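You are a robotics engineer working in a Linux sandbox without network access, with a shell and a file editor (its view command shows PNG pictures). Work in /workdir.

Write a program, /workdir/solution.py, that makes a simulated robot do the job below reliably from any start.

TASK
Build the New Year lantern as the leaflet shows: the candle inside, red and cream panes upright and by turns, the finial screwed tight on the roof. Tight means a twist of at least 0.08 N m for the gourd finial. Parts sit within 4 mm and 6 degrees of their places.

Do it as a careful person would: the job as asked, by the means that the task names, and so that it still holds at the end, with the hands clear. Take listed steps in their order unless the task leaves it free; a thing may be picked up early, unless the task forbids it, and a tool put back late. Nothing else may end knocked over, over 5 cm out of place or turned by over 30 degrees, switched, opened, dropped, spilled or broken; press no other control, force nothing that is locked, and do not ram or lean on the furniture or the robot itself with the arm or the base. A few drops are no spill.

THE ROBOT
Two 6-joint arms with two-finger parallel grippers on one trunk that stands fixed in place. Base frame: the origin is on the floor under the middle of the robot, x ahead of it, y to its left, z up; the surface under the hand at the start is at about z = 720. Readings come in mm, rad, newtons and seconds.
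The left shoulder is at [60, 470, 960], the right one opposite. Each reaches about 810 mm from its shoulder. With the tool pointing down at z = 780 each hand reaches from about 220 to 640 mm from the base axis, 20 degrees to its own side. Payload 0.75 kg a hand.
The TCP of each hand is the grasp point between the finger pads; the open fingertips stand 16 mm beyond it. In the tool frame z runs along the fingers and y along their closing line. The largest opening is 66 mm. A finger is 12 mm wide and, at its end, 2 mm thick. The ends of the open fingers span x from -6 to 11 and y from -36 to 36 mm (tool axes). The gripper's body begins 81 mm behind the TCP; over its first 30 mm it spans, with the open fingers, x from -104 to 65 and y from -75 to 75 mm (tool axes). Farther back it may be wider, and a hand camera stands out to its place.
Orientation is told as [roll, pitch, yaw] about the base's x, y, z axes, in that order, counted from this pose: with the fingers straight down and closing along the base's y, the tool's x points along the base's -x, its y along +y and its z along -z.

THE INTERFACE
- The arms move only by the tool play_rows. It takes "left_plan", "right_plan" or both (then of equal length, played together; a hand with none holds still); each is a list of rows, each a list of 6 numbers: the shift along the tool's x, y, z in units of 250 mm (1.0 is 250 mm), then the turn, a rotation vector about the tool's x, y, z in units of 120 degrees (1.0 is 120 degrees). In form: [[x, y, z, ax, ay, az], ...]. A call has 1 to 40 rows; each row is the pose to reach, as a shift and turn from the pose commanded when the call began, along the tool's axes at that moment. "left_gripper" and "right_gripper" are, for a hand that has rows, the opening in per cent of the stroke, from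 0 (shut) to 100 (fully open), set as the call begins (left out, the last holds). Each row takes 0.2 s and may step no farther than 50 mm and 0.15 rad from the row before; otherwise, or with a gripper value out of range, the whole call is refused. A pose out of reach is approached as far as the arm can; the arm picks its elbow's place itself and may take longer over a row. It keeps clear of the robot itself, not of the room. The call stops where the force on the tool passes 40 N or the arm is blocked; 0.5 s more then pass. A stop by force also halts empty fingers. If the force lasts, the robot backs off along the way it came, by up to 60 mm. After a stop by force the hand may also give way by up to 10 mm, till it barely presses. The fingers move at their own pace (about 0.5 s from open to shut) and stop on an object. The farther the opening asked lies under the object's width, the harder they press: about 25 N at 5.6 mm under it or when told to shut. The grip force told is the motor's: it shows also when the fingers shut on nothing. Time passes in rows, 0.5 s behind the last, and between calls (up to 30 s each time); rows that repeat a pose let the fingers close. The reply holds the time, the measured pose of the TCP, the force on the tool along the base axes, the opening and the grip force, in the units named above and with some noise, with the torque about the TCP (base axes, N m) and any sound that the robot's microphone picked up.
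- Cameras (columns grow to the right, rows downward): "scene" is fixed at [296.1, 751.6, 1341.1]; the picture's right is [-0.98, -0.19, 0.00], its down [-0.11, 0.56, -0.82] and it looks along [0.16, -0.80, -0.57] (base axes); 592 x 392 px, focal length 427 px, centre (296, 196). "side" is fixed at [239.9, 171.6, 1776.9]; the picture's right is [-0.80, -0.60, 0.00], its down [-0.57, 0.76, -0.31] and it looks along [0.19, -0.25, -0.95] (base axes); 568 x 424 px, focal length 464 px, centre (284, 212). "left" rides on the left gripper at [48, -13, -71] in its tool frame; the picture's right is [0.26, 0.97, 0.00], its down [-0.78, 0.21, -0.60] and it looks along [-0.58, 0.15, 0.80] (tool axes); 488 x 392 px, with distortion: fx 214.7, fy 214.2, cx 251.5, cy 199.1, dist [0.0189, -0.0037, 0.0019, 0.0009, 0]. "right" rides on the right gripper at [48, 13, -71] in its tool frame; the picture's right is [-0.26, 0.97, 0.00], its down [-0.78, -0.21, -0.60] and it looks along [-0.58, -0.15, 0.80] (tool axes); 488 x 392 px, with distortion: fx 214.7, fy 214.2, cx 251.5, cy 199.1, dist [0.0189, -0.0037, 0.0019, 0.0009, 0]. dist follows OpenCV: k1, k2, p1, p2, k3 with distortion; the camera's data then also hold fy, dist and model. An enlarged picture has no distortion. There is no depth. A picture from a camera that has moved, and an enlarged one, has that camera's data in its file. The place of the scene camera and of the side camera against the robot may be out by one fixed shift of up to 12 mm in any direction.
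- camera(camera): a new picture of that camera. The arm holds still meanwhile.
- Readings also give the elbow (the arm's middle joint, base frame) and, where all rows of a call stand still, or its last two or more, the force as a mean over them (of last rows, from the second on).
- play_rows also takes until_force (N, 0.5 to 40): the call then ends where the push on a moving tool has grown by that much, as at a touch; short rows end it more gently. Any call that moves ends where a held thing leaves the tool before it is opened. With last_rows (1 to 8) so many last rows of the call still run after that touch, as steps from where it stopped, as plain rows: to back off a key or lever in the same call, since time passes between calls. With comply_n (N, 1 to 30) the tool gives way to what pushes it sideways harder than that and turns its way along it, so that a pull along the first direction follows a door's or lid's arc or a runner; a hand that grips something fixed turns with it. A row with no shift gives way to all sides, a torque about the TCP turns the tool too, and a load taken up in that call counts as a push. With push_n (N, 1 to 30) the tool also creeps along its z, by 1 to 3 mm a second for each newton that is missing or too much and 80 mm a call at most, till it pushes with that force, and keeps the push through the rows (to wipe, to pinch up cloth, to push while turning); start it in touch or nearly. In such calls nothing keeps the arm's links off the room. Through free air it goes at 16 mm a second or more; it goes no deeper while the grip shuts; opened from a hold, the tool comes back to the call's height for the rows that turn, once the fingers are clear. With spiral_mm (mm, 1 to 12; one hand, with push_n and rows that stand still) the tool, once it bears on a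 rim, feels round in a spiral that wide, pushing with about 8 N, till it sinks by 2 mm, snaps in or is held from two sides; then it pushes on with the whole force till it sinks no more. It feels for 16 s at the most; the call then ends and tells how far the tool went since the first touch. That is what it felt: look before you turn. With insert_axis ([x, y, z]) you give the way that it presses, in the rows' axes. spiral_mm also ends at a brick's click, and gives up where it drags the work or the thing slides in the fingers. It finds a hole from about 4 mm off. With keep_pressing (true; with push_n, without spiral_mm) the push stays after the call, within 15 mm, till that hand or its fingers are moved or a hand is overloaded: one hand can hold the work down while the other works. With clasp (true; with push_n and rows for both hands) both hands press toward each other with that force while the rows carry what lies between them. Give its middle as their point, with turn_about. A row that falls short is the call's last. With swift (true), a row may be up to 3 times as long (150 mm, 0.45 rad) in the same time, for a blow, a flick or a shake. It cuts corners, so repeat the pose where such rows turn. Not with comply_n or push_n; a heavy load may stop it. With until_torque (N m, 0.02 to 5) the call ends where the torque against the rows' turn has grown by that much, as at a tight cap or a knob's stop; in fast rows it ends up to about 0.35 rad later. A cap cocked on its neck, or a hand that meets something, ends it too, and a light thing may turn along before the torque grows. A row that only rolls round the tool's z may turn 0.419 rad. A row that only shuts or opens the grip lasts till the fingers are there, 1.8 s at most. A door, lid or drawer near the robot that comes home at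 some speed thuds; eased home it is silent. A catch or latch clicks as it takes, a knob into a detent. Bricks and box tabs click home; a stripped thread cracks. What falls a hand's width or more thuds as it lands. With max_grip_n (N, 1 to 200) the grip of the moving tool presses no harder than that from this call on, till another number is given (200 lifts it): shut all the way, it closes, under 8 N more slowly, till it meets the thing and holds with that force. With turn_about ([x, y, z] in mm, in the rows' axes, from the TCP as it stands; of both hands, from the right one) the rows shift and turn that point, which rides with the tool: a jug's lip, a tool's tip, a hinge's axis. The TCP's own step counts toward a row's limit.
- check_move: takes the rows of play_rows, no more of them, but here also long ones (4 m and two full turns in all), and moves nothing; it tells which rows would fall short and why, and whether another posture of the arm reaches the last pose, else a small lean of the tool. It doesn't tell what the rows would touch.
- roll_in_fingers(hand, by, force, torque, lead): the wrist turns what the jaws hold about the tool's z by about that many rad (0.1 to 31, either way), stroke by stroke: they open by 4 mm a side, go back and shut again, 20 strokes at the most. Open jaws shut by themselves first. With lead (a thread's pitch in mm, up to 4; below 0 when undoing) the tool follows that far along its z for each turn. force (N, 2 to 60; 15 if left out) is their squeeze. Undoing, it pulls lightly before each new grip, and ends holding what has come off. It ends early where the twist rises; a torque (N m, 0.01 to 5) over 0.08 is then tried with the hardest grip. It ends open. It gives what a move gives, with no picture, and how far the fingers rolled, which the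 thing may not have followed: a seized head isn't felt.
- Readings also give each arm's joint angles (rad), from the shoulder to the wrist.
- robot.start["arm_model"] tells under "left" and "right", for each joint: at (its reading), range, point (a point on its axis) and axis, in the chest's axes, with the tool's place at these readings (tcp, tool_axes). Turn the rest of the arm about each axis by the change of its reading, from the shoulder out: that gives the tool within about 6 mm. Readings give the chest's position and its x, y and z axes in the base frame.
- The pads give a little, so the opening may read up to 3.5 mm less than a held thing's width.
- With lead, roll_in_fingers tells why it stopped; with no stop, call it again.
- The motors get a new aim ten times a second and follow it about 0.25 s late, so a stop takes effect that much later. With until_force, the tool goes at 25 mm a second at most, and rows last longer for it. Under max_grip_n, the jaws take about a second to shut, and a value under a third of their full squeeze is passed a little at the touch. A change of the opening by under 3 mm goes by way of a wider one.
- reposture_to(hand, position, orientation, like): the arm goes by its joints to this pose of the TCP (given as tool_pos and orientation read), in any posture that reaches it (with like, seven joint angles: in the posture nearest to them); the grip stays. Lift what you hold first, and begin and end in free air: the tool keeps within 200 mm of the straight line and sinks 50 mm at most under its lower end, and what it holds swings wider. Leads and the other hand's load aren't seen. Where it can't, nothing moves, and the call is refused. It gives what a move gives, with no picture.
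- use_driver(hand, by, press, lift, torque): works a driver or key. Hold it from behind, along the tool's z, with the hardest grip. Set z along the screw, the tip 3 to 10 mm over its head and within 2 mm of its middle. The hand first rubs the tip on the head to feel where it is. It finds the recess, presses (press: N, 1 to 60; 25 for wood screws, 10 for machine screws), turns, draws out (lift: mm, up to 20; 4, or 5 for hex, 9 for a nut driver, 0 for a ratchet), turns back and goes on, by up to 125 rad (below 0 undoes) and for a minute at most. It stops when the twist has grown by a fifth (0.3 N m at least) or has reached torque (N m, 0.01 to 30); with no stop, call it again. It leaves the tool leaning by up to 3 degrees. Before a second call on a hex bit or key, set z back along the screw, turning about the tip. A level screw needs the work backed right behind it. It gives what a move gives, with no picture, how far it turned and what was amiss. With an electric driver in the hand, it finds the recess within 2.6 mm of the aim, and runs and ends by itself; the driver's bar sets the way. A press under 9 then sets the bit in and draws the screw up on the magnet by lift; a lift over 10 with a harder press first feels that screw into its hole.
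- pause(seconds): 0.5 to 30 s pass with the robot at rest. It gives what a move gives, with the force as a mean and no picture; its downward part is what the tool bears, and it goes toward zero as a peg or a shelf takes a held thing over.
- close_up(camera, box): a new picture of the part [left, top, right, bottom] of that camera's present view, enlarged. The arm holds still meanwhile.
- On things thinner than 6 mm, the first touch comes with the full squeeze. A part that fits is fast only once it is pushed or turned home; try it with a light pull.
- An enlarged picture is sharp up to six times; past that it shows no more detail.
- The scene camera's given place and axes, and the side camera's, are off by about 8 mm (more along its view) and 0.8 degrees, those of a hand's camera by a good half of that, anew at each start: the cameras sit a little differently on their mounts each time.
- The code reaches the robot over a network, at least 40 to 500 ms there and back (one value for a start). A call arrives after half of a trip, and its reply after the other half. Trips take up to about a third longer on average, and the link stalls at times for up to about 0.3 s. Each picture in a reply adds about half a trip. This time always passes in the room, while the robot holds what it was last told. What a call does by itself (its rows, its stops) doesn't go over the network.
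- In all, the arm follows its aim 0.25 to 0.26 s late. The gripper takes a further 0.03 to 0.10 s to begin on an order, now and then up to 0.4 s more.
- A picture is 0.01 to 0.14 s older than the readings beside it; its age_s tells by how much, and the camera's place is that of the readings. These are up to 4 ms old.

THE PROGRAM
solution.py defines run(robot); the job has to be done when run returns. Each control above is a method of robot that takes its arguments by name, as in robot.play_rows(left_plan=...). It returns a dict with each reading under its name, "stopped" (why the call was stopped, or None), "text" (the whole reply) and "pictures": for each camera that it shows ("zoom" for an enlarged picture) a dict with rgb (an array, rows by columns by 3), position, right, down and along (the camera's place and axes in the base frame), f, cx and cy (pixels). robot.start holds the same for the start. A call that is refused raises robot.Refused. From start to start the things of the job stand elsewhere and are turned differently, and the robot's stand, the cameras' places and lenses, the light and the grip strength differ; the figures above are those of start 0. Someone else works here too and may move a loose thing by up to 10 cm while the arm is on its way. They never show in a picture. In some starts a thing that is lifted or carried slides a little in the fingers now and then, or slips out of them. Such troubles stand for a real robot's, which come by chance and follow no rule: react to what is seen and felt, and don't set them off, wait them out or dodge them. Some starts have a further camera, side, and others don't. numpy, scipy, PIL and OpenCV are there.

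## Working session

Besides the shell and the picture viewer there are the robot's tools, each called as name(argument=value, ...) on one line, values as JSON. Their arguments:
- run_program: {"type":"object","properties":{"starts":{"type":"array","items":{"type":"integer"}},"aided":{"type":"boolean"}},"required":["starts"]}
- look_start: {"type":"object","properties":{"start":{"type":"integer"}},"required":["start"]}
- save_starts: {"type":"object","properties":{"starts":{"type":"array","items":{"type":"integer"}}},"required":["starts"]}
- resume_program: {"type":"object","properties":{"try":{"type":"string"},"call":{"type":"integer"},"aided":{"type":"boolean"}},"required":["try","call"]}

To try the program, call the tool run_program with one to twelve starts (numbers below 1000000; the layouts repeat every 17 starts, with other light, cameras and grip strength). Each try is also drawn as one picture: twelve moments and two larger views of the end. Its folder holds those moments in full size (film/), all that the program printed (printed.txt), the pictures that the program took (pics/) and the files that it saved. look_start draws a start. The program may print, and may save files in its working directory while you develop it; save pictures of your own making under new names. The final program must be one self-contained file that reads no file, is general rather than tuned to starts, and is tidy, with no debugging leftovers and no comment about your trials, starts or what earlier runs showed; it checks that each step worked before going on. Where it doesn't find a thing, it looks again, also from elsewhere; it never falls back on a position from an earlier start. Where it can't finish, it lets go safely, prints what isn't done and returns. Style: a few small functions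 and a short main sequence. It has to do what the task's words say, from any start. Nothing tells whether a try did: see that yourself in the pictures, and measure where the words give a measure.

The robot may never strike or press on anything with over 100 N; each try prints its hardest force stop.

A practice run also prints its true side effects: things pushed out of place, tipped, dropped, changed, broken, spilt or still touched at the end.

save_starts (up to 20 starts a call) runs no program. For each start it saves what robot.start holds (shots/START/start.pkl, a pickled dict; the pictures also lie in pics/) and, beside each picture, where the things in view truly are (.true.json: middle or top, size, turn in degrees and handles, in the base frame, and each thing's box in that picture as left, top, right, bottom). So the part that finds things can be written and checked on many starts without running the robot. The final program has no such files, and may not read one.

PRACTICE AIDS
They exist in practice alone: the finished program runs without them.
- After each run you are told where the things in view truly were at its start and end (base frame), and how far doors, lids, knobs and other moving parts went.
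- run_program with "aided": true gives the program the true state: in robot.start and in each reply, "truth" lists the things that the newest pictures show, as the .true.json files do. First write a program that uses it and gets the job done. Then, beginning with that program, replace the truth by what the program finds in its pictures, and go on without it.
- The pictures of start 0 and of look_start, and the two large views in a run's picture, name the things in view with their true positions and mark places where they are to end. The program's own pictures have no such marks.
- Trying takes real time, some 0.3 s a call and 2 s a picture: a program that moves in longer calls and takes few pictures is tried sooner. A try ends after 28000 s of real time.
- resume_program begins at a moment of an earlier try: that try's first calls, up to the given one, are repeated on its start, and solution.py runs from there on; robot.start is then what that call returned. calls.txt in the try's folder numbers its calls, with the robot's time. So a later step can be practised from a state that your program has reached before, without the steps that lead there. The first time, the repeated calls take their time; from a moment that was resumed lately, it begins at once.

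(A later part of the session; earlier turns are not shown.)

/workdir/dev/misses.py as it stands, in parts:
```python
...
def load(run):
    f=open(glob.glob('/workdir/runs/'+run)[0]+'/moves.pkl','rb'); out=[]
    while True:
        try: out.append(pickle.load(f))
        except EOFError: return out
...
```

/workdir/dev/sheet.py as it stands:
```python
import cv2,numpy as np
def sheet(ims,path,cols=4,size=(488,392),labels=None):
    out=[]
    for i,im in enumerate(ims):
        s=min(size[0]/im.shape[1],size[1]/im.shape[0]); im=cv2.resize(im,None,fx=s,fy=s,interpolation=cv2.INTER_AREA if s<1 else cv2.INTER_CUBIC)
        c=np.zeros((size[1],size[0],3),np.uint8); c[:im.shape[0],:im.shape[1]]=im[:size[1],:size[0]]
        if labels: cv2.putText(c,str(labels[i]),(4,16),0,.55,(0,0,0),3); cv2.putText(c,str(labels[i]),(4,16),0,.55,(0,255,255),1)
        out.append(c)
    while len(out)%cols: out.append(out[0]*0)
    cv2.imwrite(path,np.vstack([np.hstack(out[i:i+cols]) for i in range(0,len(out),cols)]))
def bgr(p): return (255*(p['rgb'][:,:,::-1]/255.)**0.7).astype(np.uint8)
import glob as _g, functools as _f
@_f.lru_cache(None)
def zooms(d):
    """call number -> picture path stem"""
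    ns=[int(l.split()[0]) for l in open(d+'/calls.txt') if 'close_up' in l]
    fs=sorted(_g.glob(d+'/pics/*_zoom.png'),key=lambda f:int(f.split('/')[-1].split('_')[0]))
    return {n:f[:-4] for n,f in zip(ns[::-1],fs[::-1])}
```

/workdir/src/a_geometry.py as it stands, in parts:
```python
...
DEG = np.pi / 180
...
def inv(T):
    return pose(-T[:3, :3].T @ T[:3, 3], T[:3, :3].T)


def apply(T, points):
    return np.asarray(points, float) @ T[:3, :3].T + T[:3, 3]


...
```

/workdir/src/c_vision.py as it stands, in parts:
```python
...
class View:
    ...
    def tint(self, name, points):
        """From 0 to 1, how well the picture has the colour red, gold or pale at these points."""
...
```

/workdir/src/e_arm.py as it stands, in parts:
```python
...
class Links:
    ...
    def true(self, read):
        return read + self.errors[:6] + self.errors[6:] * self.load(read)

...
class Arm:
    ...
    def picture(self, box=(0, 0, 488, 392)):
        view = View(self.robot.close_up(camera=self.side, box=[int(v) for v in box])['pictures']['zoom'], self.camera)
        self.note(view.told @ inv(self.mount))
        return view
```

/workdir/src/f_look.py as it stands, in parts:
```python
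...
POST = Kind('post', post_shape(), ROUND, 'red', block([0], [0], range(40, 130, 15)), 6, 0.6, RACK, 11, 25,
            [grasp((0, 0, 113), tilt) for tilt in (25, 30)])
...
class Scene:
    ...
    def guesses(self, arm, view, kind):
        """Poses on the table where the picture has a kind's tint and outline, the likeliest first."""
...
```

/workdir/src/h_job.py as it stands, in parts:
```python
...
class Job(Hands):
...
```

```bash
cd /workdir; sed -n 1,66p runs/019_start8/log.txt | cut -c1-200 | grep -v measure; sed -n 325,380p runs/019_start8/log.txt | cut -c1-220; cat dev/ov.py; python3 - <<'E'
import json,glob
for f in glob.glob('shots/8/*scene*.true.json')+glob.glob('shots/8/pics/*scene*.true.json'):
    d=json.load(open(f))
    for t in (d if isinstance(d,list) else d['things']): print(t['name'],t['centre'],t.get('tilt'))
E
```

```text
[0 0 0] STEP get_ready
[2 1 3] fingers left 0.80 [ 3.3  0.  -1. ] [-0.   0.1  0.1]
[4 2 6] fingers right 0.77 [ 1.9 -0.8  3. ] [0.3 0.  0.1]
[5 7 13]   travel r [ 300. -380. 1030.] err [-0.1 -0.2 -0.5] [ 0.1  0.  -0.2] q [ 0.36 -0.43  2.09 -0.    1.05  0.  ] cpu 0.1
[6 12 21]   travel l [ 300.  380. 1030.] err [-1.4  0.3 -1.1] [-0.1 -0.2 -0. ] q [-0.36 -0.43  2.08  0.    1.04 -0.  ] cpu 0.1
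[7 15 26]   travel r [ 300. -160. 1000.] err [-0.8 -0.5 -2.3] [ 0.  -0.1  0.3] q [0.91 0.09 1.74 0.   0.93 0.  ] cpu 0.0
[7 15 26] STATE saved 7
[8 15 32]  guesses right base 49 [0.53 0.49 0.44 0.43 0.41 0.41 0.41 0.4 ]
[9 15 36]   confirm base [ 480.  -222.5  720. ] False 0.24 
[10 15 38]   confirm base [517.5  55.  720. ] True 0.80 [525.41  57.41 720.01]
[11 21 44]   travel r [410. -47. 923.] err [ 0.2 -1.3 -0.5] [ 0.3 -0.   0. ] q [ 0.91  0.58  1.42 -0.14  0.58  0.26] cpu 0.0
[13 26 52]   travel r [502. -75. 904.] err [1.6 0.2 1.5] [-0.3  0.1 -0.1] q [ 0.58  0.83  1.06  0.53  0.9  -1.06] cpu 0.0
[15 32 61]   travel r [ 345. -357. 1010.] err [-0.5 -0.7 -0.3] [-0.1 -0.   0.1] q [ 0.37 -0.23  2.03  0.03  0.92 -0.04] cpu 0.1
[15 32 61] STATE saved 15
[16 32 65]  guesses right red pane 47 [0.55 0.51 0.45 0.37 0.36 0.35 0.34 0.33]
[16 32 66]  guesses right cream pane 174 [0.63 0.59 0.51 0.51 0.51 0.46 0.45 0.41]
[17 32 69]   confirm cream pane [ 437.5 -350.   725. ] True 0.90 [ 445.17 -349.4   725.05]
[18 32 71]   confirm red pane [ 440.  -267.5  725. ] True 0.81 [ 443.86 -268.08  725.07]
[19 32 73]   confirm cream pane [ 492.5 -267.5  725. ] True 0.88 [ 496.59 -267.62  724.67]
[20 32 74]   confirm cream pane [ 487.5 -270.   725. ] True 0.73 [ 494.01 -268.12  721.9 ]
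[21 32 76]   confirm red pane [ 440.  -187.5  725. ] True 0.81 [ 443.38 -185.99  725.89]
[22 32 77]   confirm red pane [ 492.5 -350.   725. ] True 0.92 [ 497.22 -348.42  724.88]
[23 36 82]      move r 10 by [-125.  415. -300.   -9. -116.    5.] miss [ 0.3 -3.6  0.8 -2.5 -0.1  7. ]
[23 36 82]   travel r [ 471. -366.  980.] err [-0.3 -0.2 -1.3] [ 0.1 -0.2  0.3] q [ 0.24  0.18  1.73  0.03  0.8  -0.04] cpu 0.0
[23 36 82] STATE saved 23
[24 36 85]  guesses right roof 19 [0.53 0.36 0.36 0.29 0.29 0.28 0.28 0.28]
[25 36 88]   confirm roof [ 602.5 -322.5  725. ] True 0.79 [ 603.45 -321.95  724.98]
[26 41 94]   travel r [ 300. -380. 1030.] err [0.2 1.1 0.2] [-0.   0.1 -0.1] q [ 0.35 -0.43  2.09  0.04  1.05 -0.06] cpu 0.0
[27 45 99]   travel l [ 300.  160. 1000.] err [ 0.4 -0.3 -1.8] [ 0.1 -0.   0.1] q [-0.91  0.09  1.75 -0.    0.92  0.  ] cpu 0.0
[29 49 106]   travel l [466. 185. 920.] err [ 0.5 -0.4  0.1] [-0.2  0.1  0.1] q [-0.45  0.48  1.59 -0.61  0.7   1.05] cpu 0.0
[31 54 114]   travel l [450.  58. 924.] err [-0.   0.1  0.7] [0.2 0.1 0.1] q [-0.86  0.79  0.99  0.19  1.12 -0.77] cpu 0.0
[33 60 124]   travel l [ 329.  336. 1017.] err [-0.7 -0.6 -0.2] [-0.1 -0.3 -0.1] q [-0.46 -0.26  2.03 -0.02  0.96 -0.07] cpu 0.1
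[33 60 124] STATE saved 33
[34 60 127]  guesses left post 25 [0.75 0.73 0.64 0.63 0.63 0.62 0.57 0.53]
[35 60 129]   confirm post [452.5 462.5 726. ] True 0.81 [451.65 462.21 729.4 ]
[36 60 131]   confirm post [452.5 422.5 726. ] True 0.77 [451.37 422.8  728.6 ]
[37 60 132]   confirm post [457.5 385.  726. ] True 0.76 [450.24 383.32 729.2 ]
[38 60 134]   confirm post [490.  342.5 726. ] False 0.39 
[39 60 136]   confirm post [490. 295. 726.] False 0.28 
[40 60 138]   confirm post [525. 340. 726.] False 0.26 
[41 60 140]   confirm post [ 417.5 -100.   726. ] False 0.39 
[42 64 143]      move l 5 by [-151.  134. -111.    0.  -23.    5.] miss [-0.2 -8.   3.4  1.8  0.2  1.3]
[42 64 143]   travel l [ 337.  274. 1017.] err [ 0.6  0.2 -1.9] [-0.1 -0.3  0.1] q [-0.6  -0.14  1.92 -0.02  0.94 -0.06] cpu 0.0
[42 64 143] STATE saved 42
[43 64 145]  guesses left post 25 [0.61 0.52 0.48 0.44 0.35 0.35 0.33 0.33]
[44 64 148]   confirm post [455. 345. 726.] True 0.69 [450.62 343.56 728.34]
[45 64 150]   confirm post [440. 415. 726.] True 0.58 [452.79 423.38 726.05]
[46 64 152]   confirm post [490.  302.5 726. ] False 0.30 
[47 68 156]      move l 9 by [ 371. -245.  183.    6.   64.  -18.] miss [-2.8 -0.4 -2.8  5.   2.3 -1.2]
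[47 68 156]   travel l [ 321.  407. 1017.] err [-0.6  0.1 -0.9] [-0.2 -0.1  0.2] q [-0.24 -0.38  2.1  -0.02  1.   -0.08] cpu 0.0
[47 68 156] STATE saved 47
[48 68 158]  guesses left post 13 [0.79 0.77 0.36 0.24 0.23 0.23 0.22 0.22]
[49 68 161]   confirm post [450. 265. 726.] True 0.82 [449.72 264.48 728.4 ]
[50 73 166]   travel l [464. 331. 957.] err [-0.7 -0.3  0. ] [-0.1 -0.1  0. ] q [-0.32  0.22  1.76 -0.03  0.74 -0.06] cpu 0.0
[50 73 166] STATE saved 50
[51 73 169]  guesses left candle 182 [0.51 0.49 0.48 0.48 0.47 0.46 0.46 0.34]
[51 73 169]  guesses left crown 11 [0.59 0.58 0.57 0.55 0.54 0.52 0.49 0.41]
[52 73 172]   confirm candle [522.5 267.5 725. ] True 0.63 [523.77 268.27 724.25]
[53 73 174]   confirm crown [607.5 392.5 733. ] True 0.76 [608.32 393.46 731.87]
[54 78 180]   travel l [ 300.  380. 1030.] err [-0.4 -1.5 -0.4] [ 0.1 -0.  -0.1] q [-0.35 -0.43  2.09 -0.05  1.07 -0.03] cpu 0.0
[54 78 180] STATE saved 54
[186 290 663] FIT post6
[186 290 663]   plan l post6 cost 0.49 tilt 25 q [-0.33  0.49  1.8   0.59  0.85 -1.77]
[187 296 672]   travel l [453. 422. 905.] err [ 0.8 -0.7 -0.5] [-0.  0.  0.] q [-0.31  0.38  1.74  0.47  1.02 -1.68] cpu 0.1
[188 296 674]     measure l post6 score 0.19 amount 153 f 574 moved [-1.1  0.4  1.8] [ 0.4 -0.7 -0. ] sd [2.4 1.8 2.6] [0.5 0.6 0.2]
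[189 302 681]   travel l [324. 429. 977.] err [ 0.1  0.2 -0.3] [ 0.1 -0.1  0. ] q [-0.14 -0.35  2.22 -0.03  0.86 -0.07] cpu 0.1
[189 302 681] STATE saved 189
[190 302 682]  guesses left post 7 [0.72 0.44 0.26 0.25 0.21 0.17 0.16]
[191 302 684]   confirm post [417.5 457.5 726. ] False 0.39 
[192 305 688]      move l 8 by [-314.   86. -196.    3.  111.    3.] miss [ 4.1 -3.5 -1.2 -2.3  4.5  8.1]
[192 305 688]   travel l [ 329.  335. 1017.] err [ 0.2  0.9 -1.3] [ 0.  -0.   0.2] q [-0.45 -0.26  2.02 -0.03  0.97 -0.06] cpu 0.0
[192 305 688] STATE saved 192
[193 305 690]  guesses left post 15 [0.78 0.44 0.35 0.27 0.26 0.24 0.24 0.21]
[194 305 692]   confirm post [427.5 450.  726. ] False 0.31 
[195 308 694]      move l 5 by [-155.  140. -108.    2.  -30.   -5.] miss [ 1.6 -3.5 -0.1 -0.5  5.5 -0.8]
[195 308 694]   travel l [ 337.  274. 1017.] err [ 0.8  0.6 -1.2] [-0.   0.1 -0.2] q [-0.61 -0.13  1.91 -0.03  0.95 -0.07] cpu 0.0
[195 308 694] STATE saved 195
[196 308 696]  guesses left post 22 [0.67 0.62 0.48 0.42 0.41 0.32 0.32 0.22]
[197 308 698]   confirm post [340.  -27.5 726. ] False 0.42 
[198 308 700]   confirm post [335.   0. 726.] False 0.36 
[199 308 702]   confirm post [297.5  12.5 726. ] False 0.36 
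[200 308 703]   confirm post [300.  -5. 726.] False 0.33 
[201 312 709]      move l 9 by [ 374. -247.  185.   -0.   58.   -7.] miss [-4.5 -1.5  1.3  1.4 -2.1 -6. ]
[201 312 709]   travel l [ 321.  407. 1017.] err [-0.  -1.  -0.1] [ 0.1 -0.1 -0.1] q [-0.23 -0.38  2.1  -0.02  1.   -0.08] cpu 0.0
[201 312 709] STATE saved 201
[202 312 710]  guesses left post 6 [0.8  0.27 0.25 0.22 0.18 0.16]
[203 316 718]   travel l [339. 364. 977.] err [ 0.4  0.9 -0.5] [-0.   0.1  0. ] q [-0.59 -0.12  2.05  0.39  1.04 -1.22] cpu 0.0
[203 316 718] STATE saved 203
[204 316 719]  guesses left post 7 [0.31 0.27 0.25 0.2  0.2  0.2  0.19]
[205 319 723]      move l 7 by [-261.   63. -193.  -36.   97.  112.] miss [-0.9  3.4 -3.3 -4.1  1.2  0.4]
[205 319 723]   travel l [ 322.  269. 1017.] err [ 0.4 -1.2  0.1] [ 0.1  0.2 -0. ] q [-0.85 -0.06  1.85  0.35  1.14 -1.11] cpu 0.0
[205 319 723] STATE saved 205
[206 319 725]  guesses left post 12 [0.5  0.48 0.47 0.3  0.3  0.28 0.28 0.28]
[207 319 726]   confirm post [442.5 297.5 726. ] False 0.55 
[208 319 728]   confirm post [475. 305. 726.] False 0.36 
[209 319 730]   confirm post [497.5 307.5 726. ] False 0.32 
[210 322 733]      move l 4 by [-101.  114. -114.   -8.  -20.   57.] miss [-2.1 -3.6  5.  -0.9  1.2 -2.5]
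[210 322 733]   travel l [ 320.  209. 1017.] err [ 1.7  0.7 -0.2] [-0.   0.1 -0. ] q [-0.95  0.06  1.74  0.34  1.12 -1.06] cpu 0.0
[210 322 733] STATE saved 210
[211 322 734]  guesses left post 17 [0.67 0.55 0.45 0.43 0.43 0.4  0.36 0.22]
[212 322 736]   confirm post [432.5 292.5 726. ] True 0.53 [432.03 293.47 726.9 ]
[212 322 736]   plan l post6 cost 0.30 tilt 25 q [-0.55  0.41  1.92  0.5   0.5  -0.95]
[213 326 742]      move l 10 by [ 421.  244.  104.  -13. -431.  235.] miss [-1.9  0.9 -5.1  0.3  4.2 -4.1]
[213 326 742]   travel l [433. 292. 906.] err [-1.  -0.9 -0.7] [-0.  -0.  -0.2] q [-0.53  0.3   1.84  0.33  0.7  -0.83] cpu 0.0
[214 326 743]     measure l post6 score 0.27 amount 156 f 593 moved [1.5 1.3 0. ] [0.2 0.3 0. ] sd [1.9 1.5 2. ] [0.4 0.5 0.2]
[215 330 749]   travel l [311. 340. 977.] err [ 1.5 -0.1 -0. ] [-0.2  0.1 -0.1] q [-0.47 -0.29  2.18 -0.01  0.84 -0.09] cpu 0.0
[215 330 749] STATE saved 215
[216 330 751]  guesses left post 20 [0.8  0.52 0.42 0.42 0.4  0.36 0.3  0.22]
[217 330 753]   confirm post [430.  452.5 726. ] False 0.41 
[218 330 755]   confirm post [417.5 447.5 726. ] False 0.29 
[219 330 757]   confirm post [480. 285. 726.] False 0.21 
[220 330 758]   confirm post [490. 280. 726.] False 0.22 
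[221 333 761]      move l 4 by [  17.   30. -161.   -9.  128.   16.] miss [-1.8 -3.1  3.9  0.5 -1.7  1. ]
[221 333 761]   travel l [ 329.  335. 1017.] err [ 0.9 -0.4  0. ] [ 0.  -0.1  0.2] q [-0.46 -0.26  2.03 -0.02  0.97 -0.07] cpu 0.0
[221 333 761] STATE saved 221
[222 333 763]  guesses left post 16 [0.77 0.47 0.35 0.28 0.27 0.22 0.22 0.21]
[223 333 764]   confirm post [432.5 452.5 726. ] False 0.33 
"""ov.py run from to [cols] [pattern] -> tmp/ov.png"""
import sys,glob,cv2
sys.path.insert(0,'/workdir/dev')
from sheet import *
d=glob.glob('/workdir/runs/'+sys.argv[1]+'*')[0]
ns=set()
for a in sys.argv[2].split(','):
    a=[int(x) for x in a.split('-')]; ns|=set(range(a[0],a[-1]+1))
fs=sorted(glob.glob(d+'/ov/*.jpg'),key=lambda f:int(f.split('_')[-1][:-4]))
fs=[f for f in fs if int(f.split('/')[-1][:4]) in ns]
ims=[cv2.imread(f) for f in fs]
have={int(f.split('/')[-1][:4]) for f in fs}
for n in sorted(ns-have):
    for f in [zooms(d)[n]+'.png'] if n in zooms(d) else []: ims.append((255*(cv2.imread(f)/255.)**.7).astype(np.uint8))
cols=int(sys.argv[3]) if len(sys.argv)>3 else min(4,len(ims)); k=float(sys.argv[4]) if len(sys.argv)>4 else 1
sheet(ims,'/workdir/tmp/ov.png',cols,(int(488*k),int(392*k)))
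lantern base [535.0, 50.0, 739.0] 0
lantern post [450.0, 465.0, 798.0] 0
lantern post [450.0, 425.0, 798.0] 0
lantern post [450.0, 385.0, 798.0] 0
lantern post [450.0, 345.0, 798.0] 0
lantern post [450.0, 305.0, 798.0] 0
lantern post [450.0, 265.0, 798.0] 0
lantern crown [605.0, 395.0, 742.0] 0
battery candle [520.0, 270.0, 761.0] 0
red lantern pane [442.0, -183.0, 787.0] 3
cream lantern pane [442.0, -347.0, 787.0] 3
red lantern pane [442.0, -265.0, 787.0] 3
cream lantern pane [495.0, -183.0, 787.0] 3
red lantern pane [495.0, -347.0, 787.0] 3
cream lantern pane [495.0, -265.0, 787.0] 3
lantern roof [603.0, -321.0, 765.0] 0
```

View /workdir/runs/019_start8/film.png

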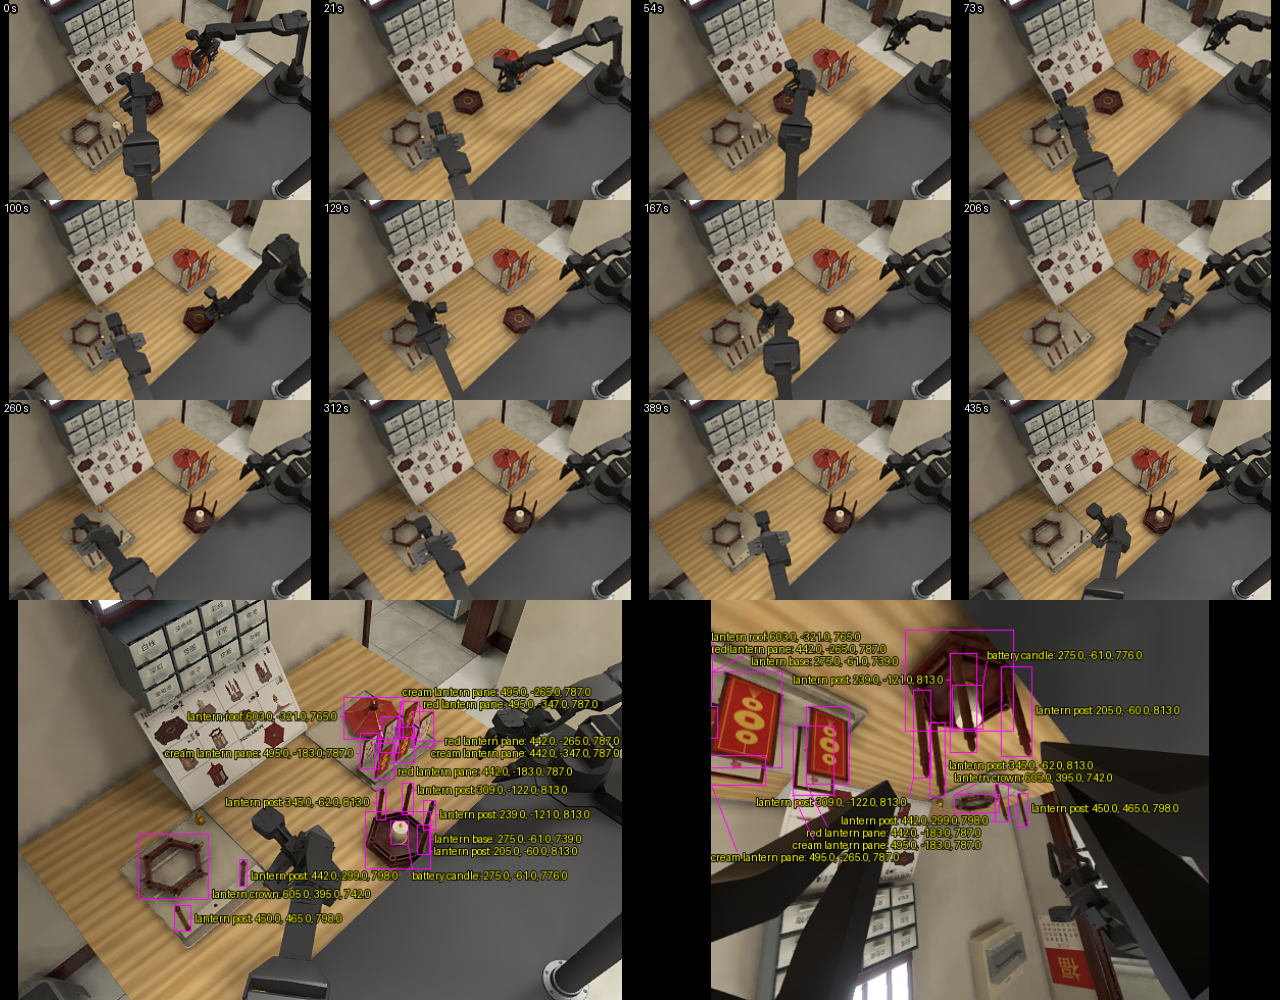

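```bash
cd /workdir; python3 dev/ov.py 019_start8 34,43,44,45,46,48,20,16,207,212,214,336 4 0.9
```

```text
(no output)
```

View /workdir/tmp/ov.png

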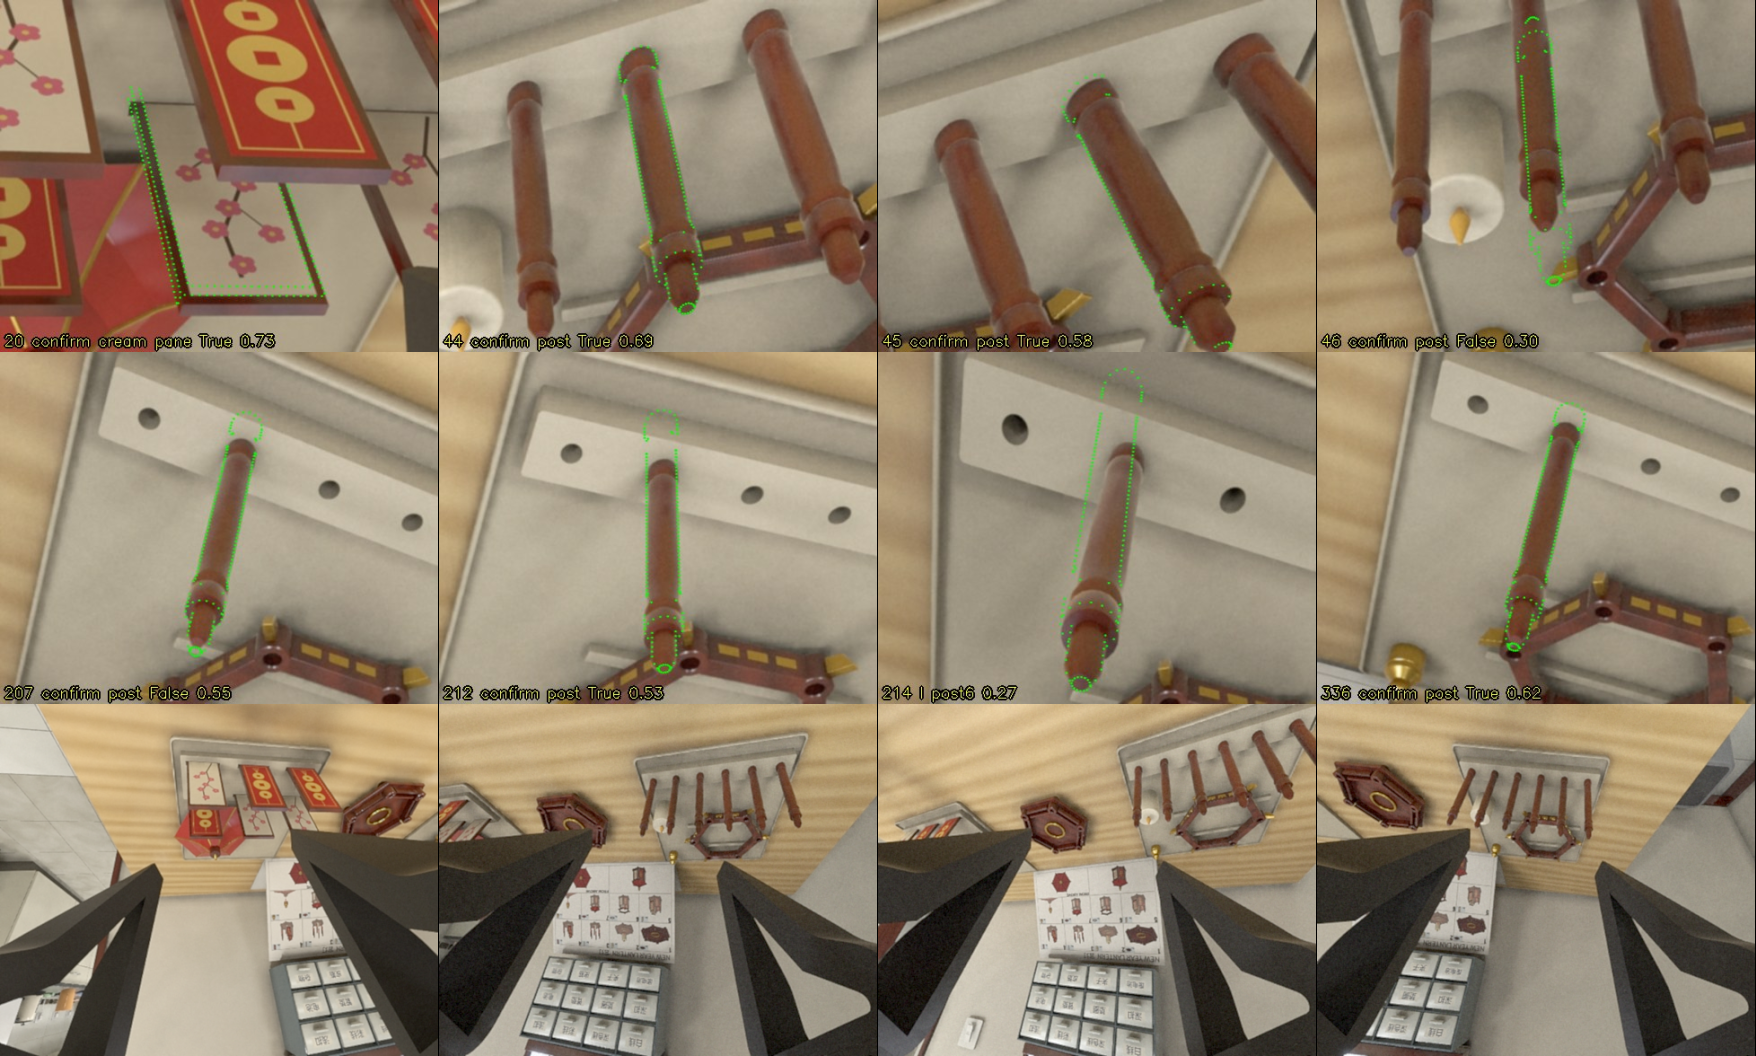

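```bash
cd /workdir; cat dev/t_search.py dev/core.py dev/sheet.py dev/replay.py; ls runs/019_start8/pics | head; cat runs/019_start8/calls.txt | sed -n 40,46p | cut -c1-200
```

```text
"""offline: search on stored wide pictures; zoom = upscaled crop"""
import sys,glob,pickle,time
sys.path.insert(0,'/workdir/dev')
for p in sorted(glob.glob('/workdir/src/[a-f]*.py')): exec(open(p).read())
from sheet import *
np.set_printoptions(precision=1,suppress=True,linewidth=200)
class Fake:
    def close_up(s,camera,box):
        p=dict(s.pic); k=488/(box[2]-box[0])
        M=np.array([[k,0,-box[0]*k+(k-1)/2],[0,k,-box[1]*k+(k-1)/2]]); p['rgb']=cv2.warpAffine(p['rgb'],M,(488,392),flags=cv2.INTER_CUBIC)
        p['f']*=k; p['cx']=(p['cx']-box[0])*k; p['cy']=(p['cy']-box[1])*k
        return {'pictures':{'zoom':p}}
run=sys.argv[1]; n=run.split('start')[1]
D,P=pickle.load(open(f'/workdir/runs/{run}/log.pkl','rb'))
r=Fake(); r.start=pickle.load(open(f'/workdir/shots/{n}/start.pkl','rb')); S=Scene(r)
truth={}
for p in P:
    for t in p['truth'] or []: truth[tuple(t['centre'])]=t
oc=Scene.confirm
def conf(s,arm,th,T):
    t0=time.time(); ok=oc(s,arm,th,T); print('    confirm',th.kind.name,T[:3,3],ok,th.pose[:3,3] if ok else '',round(time.time()-t0,2)); return ok
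Scene.confirm=conf
og=Scene.guesses
def gs(s,arm,view,kind):
    t0=time.time(); g=og(s,arm,view,kind); print('  guesses',kind.name,len(g),[round(float(x[0]),2) for x in g[:9]],round(time.time()-t0,1)); return g
Scene.guesses=gs
ims=[]
for a,o in (S.left,0),(S.right,4):
    r.pic=P[o+2]['pic']; print('fingers',S.look_at_fingers(a),between(a.mount,a.camera.T)*[1,1,1,57,57,57])
    for i,kinds in (2,[BASE]),(3,[BASE]),(0,[POST,CANDLE,FINIAL,CROWN] if o==0 else [RED,CREAM,ROOF]),(1,[CANDLE,CROWN,FINIAL] if o==0 else [ROOF,RED,CREAM]):
        r.pic=P[o+i]['pic']; v=a.picture(); print(a.side,i)
        for th in S.things:
            if th.found: print('  look',th.kind.name,S.look(a,th),end='')
        print()
        S.search(a,kinds)
        im=cv2.resize(bgr(r.pic),None,fx=2,fy=2,interpolation=cv2.INTER_CUBIC)
        for th in S.things:
            if th.found:
                for q in (Outline(v,th.shape,inv(a.camera.pose)@th.pose,S.blockers(a,th)).uv+.5)*2-.5: cv2.circle(im,(int(q[0]*16),int(q[1]*16)),9,(0,255,0),-1,cv2.LINE_AA,4)
        ims.append(im[:520])
sheet(ims,'/workdir/tmp/se.png',2,(976,520))
for th in S.things:
    c=apply(th.pose,th.shape.ball[0]); k=min(truth,key=lambda k:length(c-k))
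    print(th.kind.name,th.found,th.pose[:3,3],truth[k]['name'],k)
import pickle,time,sys
exec(open('/workdir/src/a_geometry.py').read()); exec(open('/workdir/src/c_vision.py').read())
from scipy.spatial import cKDTree
from sheet import *
np.set_printoptions(precision=2,suppress=True,linewidth=200)
def draw(pic,view,items,scale=1,rad=9):
    im=cv2.resize(bgr(pic),None,fx=scale,fy=scale,interpolation=cv2.INTER_CUBIC)
    for n,(shape,T,bl) in enumerate(items):
        for p in (Outline(view,shape,T,bl).uv+.5)*scale-.5:
            cv2.circle(im,(int(p[0]*16),int(p[1]*16)),rad,[(0,255,0),(255,255,0),(255,0,255),(255,80,0)][n%4],-1,cv2.LINE_AA,4)
    return im
def cov(a,b): return np.diag(np.r_[np.ones(3)*a,np.ones(3)*b*DEG]**2)
def bundle(make,g,free,obs,sched=((6,4),(5,4),(4,3),(4,3),(3,3),(3,2),(2,2),(2,2),(2,2),(2,2)),hold=0.3):
    """obs: dicts view,T,prior,spread,bl,(kw)"""
    g=dict(g); key=lambda r:np.c_[r[:,:3],np.abs(r[:,3:6])*5,(r[:,6:9]+r[:,9:12])*3]
    for reaches in sched:
        A=np.eye(len(free))*hold; b=np.zeros(len(free)); sc=[]; cache={}
        for o in obs:
            kw=o.get('kw',{}); ck=str(kw)
            if ck not in cache:
                S=make(**g,**kw); tree0=cKDTree(S.rows[:,:3]); D=[]
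                for k in free:
                    r2=make(**dict(g,**{k:g[k]+0.01}),**kw).rows
                    d=(r2[cKDTree(key(r2)).query(key(S.rows))[1],:3]-S.rows[:,:3])/0.01
                    d-=S.rows[:,3:6]*(d*S.rows[:,3:6]).sum(1,keepdims=True); d[np.abs(d).max(1)>4]=0; D.append(d)
                cache[ck]=S,tree0,np.array(D)
            S,tree0,D=cache[ck]; v=o['view']; bl=o.get('bl',())
            T,s,_=fit(v,S,o['T'],o['prior'],o['spread'],bl,reaches); o['T']=T; o['score']=s; sc.append(s)
            line=Outline(v,S,T,bl)
            if line.amount<20: continue
            off,clear=edges_near(v,line,reaches[-1]); w=reaches[-1]*.45
            pull=np.c_[line.normal*v.f,-(line.normal*(line.uv-v.centre)).sum(1)]/line.points[:,2:]@T[:3,:3]
            J=np.c_[pull,np.cross(line.local,pull)]
            vote=clear*np.exp(-.5*(off/w)**2); tot=vote.sum(1); q=line.weight*tot/(tot+.15)/3; res=(vote*off).sum(1)/(tot+1e-9)
            K=(D[:,tree0.query(line.local)[1]]*pull).sum(2).T
            W=np.linalg.inv(o['spread']); Hi=np.linalg.inv((J.T*q)@J+W); JK=(J.T*q)@K
            A+=(K.T*q)@K-JK.T@Hi@JK; b+=(K.T*q)@res-JK.T@Hi@((J.T*q)@res-W@between(o['prior'],T))
        for k,d in zip(free,np.linalg.solve(A,b)): g[k]+=float(np.clip(d*1.2,-2,2))
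    print('score',np.round(sc,2),{k:round(float(g[k]),2) for k in g})
    return g
import cv2,numpy as np
def sheet(ims,path,cols=4,size=(488,392),labels=None):
    out=[]
    for i,im in enumerate(ims):
        s=min(size[0]/im.shape[1],size[1]/im.shape[0]); im=cv2.resize(im,None,fx=s,fy=s,interpolation=cv2.INTER_AREA if s<1 else cv2.INTER_CUBIC)
        c=np.zeros((size[1],size[0],3),np.uint8); c[:im.shape[0],:im.shape[1]]=im[:size[1],:size[0]]
        if labels: cv2.putText(c,str(labels[i]),(4,16),0,.55,(0,0,0),3); cv2.putText(c,str(labels[i]),(4,16),0,.55,(0,255,255),1)
        out.append(c)
    while len(out)%cols: out.append(out[0]*0)
    cv2.imwrite(path,np.vstack([np.hstack(out[i:i+cols]) for i in range(0,len(out),cols)]))
def bgr(p): return (255*(p['rgb'][:,:,::-1]/255.)**0.7).astype(np.uint8)
import glob as _g, functools as _f
@_f.lru_cache(None)
def zooms(d):
    """call number -> picture path stem"""
    ns=[int(l.split()[0]) for l in open(d+'/calls.txt') if 'close_up' in l]
    fs=sorted(_g.glob(d+'/pics/*_zoom.png'),key=lambda f:int(f.split('/')[-1].split('_')[0]))
    return {n:f[:-4] for n,f in zip(ns[::-1],fs[::-1])}
import sys,glob,pickle,time,json
sys.path.insert(0,'/workdir/dev')
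for _p in sorted(glob.glob('/workdir/src/[a-g]*.py')): exec(open(_p).read())
from sheet import *
np.set_printoptions(precision=2,suppress=True,linewidth=200)
def six(e): return '%s %s' % (e[:3].round(1), (e[3:] / DEG).round(1))
KINDS={k.name:k for k in (BASE,CANDLE,POST,RED,CREAM,CROWN,ROOF,FINIAL)}
def shape_of(tag):
    if tag=='rack': return RACK
    if isinstance(tag,tuple): return gripper_shape(*tag[1:])
    return KINDS[tag].shape
def fits(run):
    d=glob.glob('/workdir/runs/'+run+'*')[0]; out=[]
    with open(d+'/fits.pkl','rb') as f:
        while True:
            try: r=pickle.load(f)
            except EOFError: break
            r['dir']=d; r['kind']=next((k for n,k in KINDS.items() if n in r['tag']),None); r['bl']=[(shape_of(t),T,g) for t,T,g in r['bl']]; out.append(r)
    return out
def picture(r):
    f=zooms(r['dir'])[r['n']]; p=json.load(open(f+'.json')); p['rgb']=cv2.imread(f+'.png')[:,:,::-1]; return p
def draw(p,v,items,scale=1,rad=9):
    im=cv2.resize(bgr(p),None,fx=scale,fy=scale,interpolation=cv2.INTER_CUBIC)
    for n,(shape,T,bl) in enumerate(items):
        for q in (Outline(v,shape,T,bl).uv+.5)*scale-.5: cv2.circle(im,(int(q[0]*16),int(q[1]*16)),rad,[(0,255,0),(255,255,0),(255,0,255)][n%3],-1,cv2.LINE_AA,4)
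    return im
000_left.json
000_left.png
000_right.json
000_right.png
000_scene.json
000_scene.png
000_side.json
000_side.png
002_zoom.json
002_zoom.png
40 61.8 s close_up
41 62.1 s close_up
42 64.3 s play_rows
43 64.3 s close_up
44 64.7 s close_up
45 65.1 s close_up
46 65.4 s close_up
```

```bash
cd /workdir; cat > dev/offline.py <<'E'
import sys,glob,pickle,time,json
sys.path.insert(0,'/workdir/dev')
for _p in sorted(glob.glob('/workdir/src/*.py')): exec(open(_p).read())
from sheet import *
np.set_printoptions(precision=2,suppress=True,linewidth=200)
def six(e): return '%s %s' % (e[:3].round(1), (e[3:] / DEG).round(1))
class Fake:
    Refused=KeyError
    def close_up(s,camera,box):
        p=dict(s.pic); k=488/(box[2]-box[0])
        if k!=1:
            M=np.array([[k,0,-box[0]*k+(k-1)/2],[0,k,-box[1]*k+(k-1)/2]]); p['rgb']=cv2.warpAffine(p['rgb'],M,(488,392),flags=cv2.INTER_CUBIC)
            p['f']*=k; p['cx']=(p['cx']-box[0])*k; p['cy']=(p['cy']-box[1])*k
        return {'pictures':{'zoom':p}}
def pic(run,n):
    f=zooms('/workdir/runs/'+run)[n]; p=json.load(open(f+'.json')); p['rgb']=np.ascontiguousarray(cv2.imread(f+'.png')[:,:,::-1]); return p
def restore(run,n):
    st=pickle.load(open('/workdir/runs/%s/state_%d.pkl'%(run,n),'rb')); robot=Fake(); robot.start=st['start']; s=Job(robot); F=s.known.frames
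    s.known.P = st['P']; s.__dict__.update(st['extra'])
    for f, d in zip(F, st['frames']):
        f.__dict__.update(d)
        if 'parent' in d: f.parent = None if d['parent'] is None else F[d['parent']]
    for t, (found, rack) in zip(s.things, st['things']): t.found, t.rack = found, t.kind.rack if rack else None
    for a, d in zip(s.arms, st['arms']):
        a.__dict__.update(d); a.held = None if d['held'] is None else F[d['held']]
    return s
def true_things(n):
    out={}
    for f in glob.glob('/workdir/shots/%d/**/*.true.json'%(n%17),recursive=True):
        d=json.load(open(f))
        for t in (d if isinstance(d,list) else d['things']): out[tuple(t['centre'])]=t
    return list(out.values())
E
cat > tmp/t1.py <<'E'
exec(open('/workdir/dev/offline.py').read())
run='019_start8'
for n in 33,42,47:
    s=restore(run,n); s.robot.pic=pic(run,n+1); arm=s.left; v=arm.picture()
    for sc,T in s.guesses(arm,v,POST)[:14]: print(n,'%.2f'%sc,T[:3,3])
    eye=inv(arm.camera.pose)
    for y in range(265,466,40):
        g=np.mgrid[440:465:2.5,y-8:y+9:2.5,:1].reshape(3,-1).T+726*Z
        t=v.tint('red',apply(eye,g[:,None]+POST.skin)).mean(1); print(y,'tint max %.2f'%t.max(),(t>.5).sum())
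    cv2.imwrite('tmp/t_%d.png'%n,np.hstack([cv2.resize(bgr(s.robot.pic)[:220,150:],None,fx=2,fy=2),cv2.resize(cv2.cvtColor((v.maps['red']*255).astype(np.uint8),8)[:220,150:],None,fx=2,fy=2)]))
cv2.imwrite('tmp/ov.png',np.vstack([cv2.imread('tmp/t_%d.png'%n) for n in (33,42,47)]))
E
python3 tmp/t1.py
```

```text
33 0.75 [452.5 462.5 726. ]
33 0.73 [457.5 465.  726. ]
33 0.64 [452.5 422.5 726. ]
33 0.63 [457.5 385.  726. ]
33 0.63 [460. 425. 726.]
33 0.62 [455.  382.5 726. ]
33 0.57 [452.5 385.  726. ]
33 0.53 [490.  342.5 726. ]
33 0.50 [490. 295. 726.]
33 0.47 [490. 435. 726.]
33 0.40 [ 417.5 -100.   726. ]
33 0.40 [490.  387.5 726. ]
33 0.39 [495. 485. 726.]
33 0.37 [525. 340. 726.]
265 tint max 1.00 33
305 tint max 0.97 29
345 tint max 0.98 30
385 tint max 1.00 35
425 tint max 1.00 35
465 tint max 1.00 34
42 0.61 [450.  382.5 726. ]
42 0.52 [455. 345. 726.]
42 0.48 [440. 415. 726.]
42 0.44 [490.  302.5 726. ]
42 0.35 [490. 350. 726.]
42 0.35 [487.5 350.  726. ]
42 0.33 [522.5 137.5 726. ]
42 0.33 [485.  162.5 726. ]
42 0.25 [490.  50. 726.]
42 0.23 [442.5 105.  726. ]
42 0.20 [550. 340. 726.]
42 0.20 [700.  172.5 726. ]
42 0.19 [490.  347.5 726. ]
42 0.18 [677.5 177.5 726. ]
265 tint max 1.00 33
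305 tint max 1.00 33
345 tint max 1.00 34
385 tint max 1.00 39
425 tint max 1.00 38
465 tint max 0.67 2
47 0.79 [450.  462.5 726. ]
47 0.77 [450. 265. 726.]
47 0.36 [417.5 290.  726. ]
47 0.24 [462.5 100.  726. ]
47 0.23 [447.5 100.  726. ]
47 0.23 [485.  172.5 726. ]
47 0.22 [457.5 107.5 726. ]
47 0.22 [530.  347.5 726. ]
47 0.22 [482.5 185.  726. ]
47 0.21 [435.  137.5 726. ]
47 0.21 [437.5 140.  726. ]
47 0.09 [462.5  67.5 726. ]
47 0.08 [490.   67.5 726. ]
265 tint max 1.00 32
305 tint max 0.96 33
345 tint max 1.00 33
385 tint max 1.00 35
425 tint max 1.00 32
465 tint max 1.00 33
```

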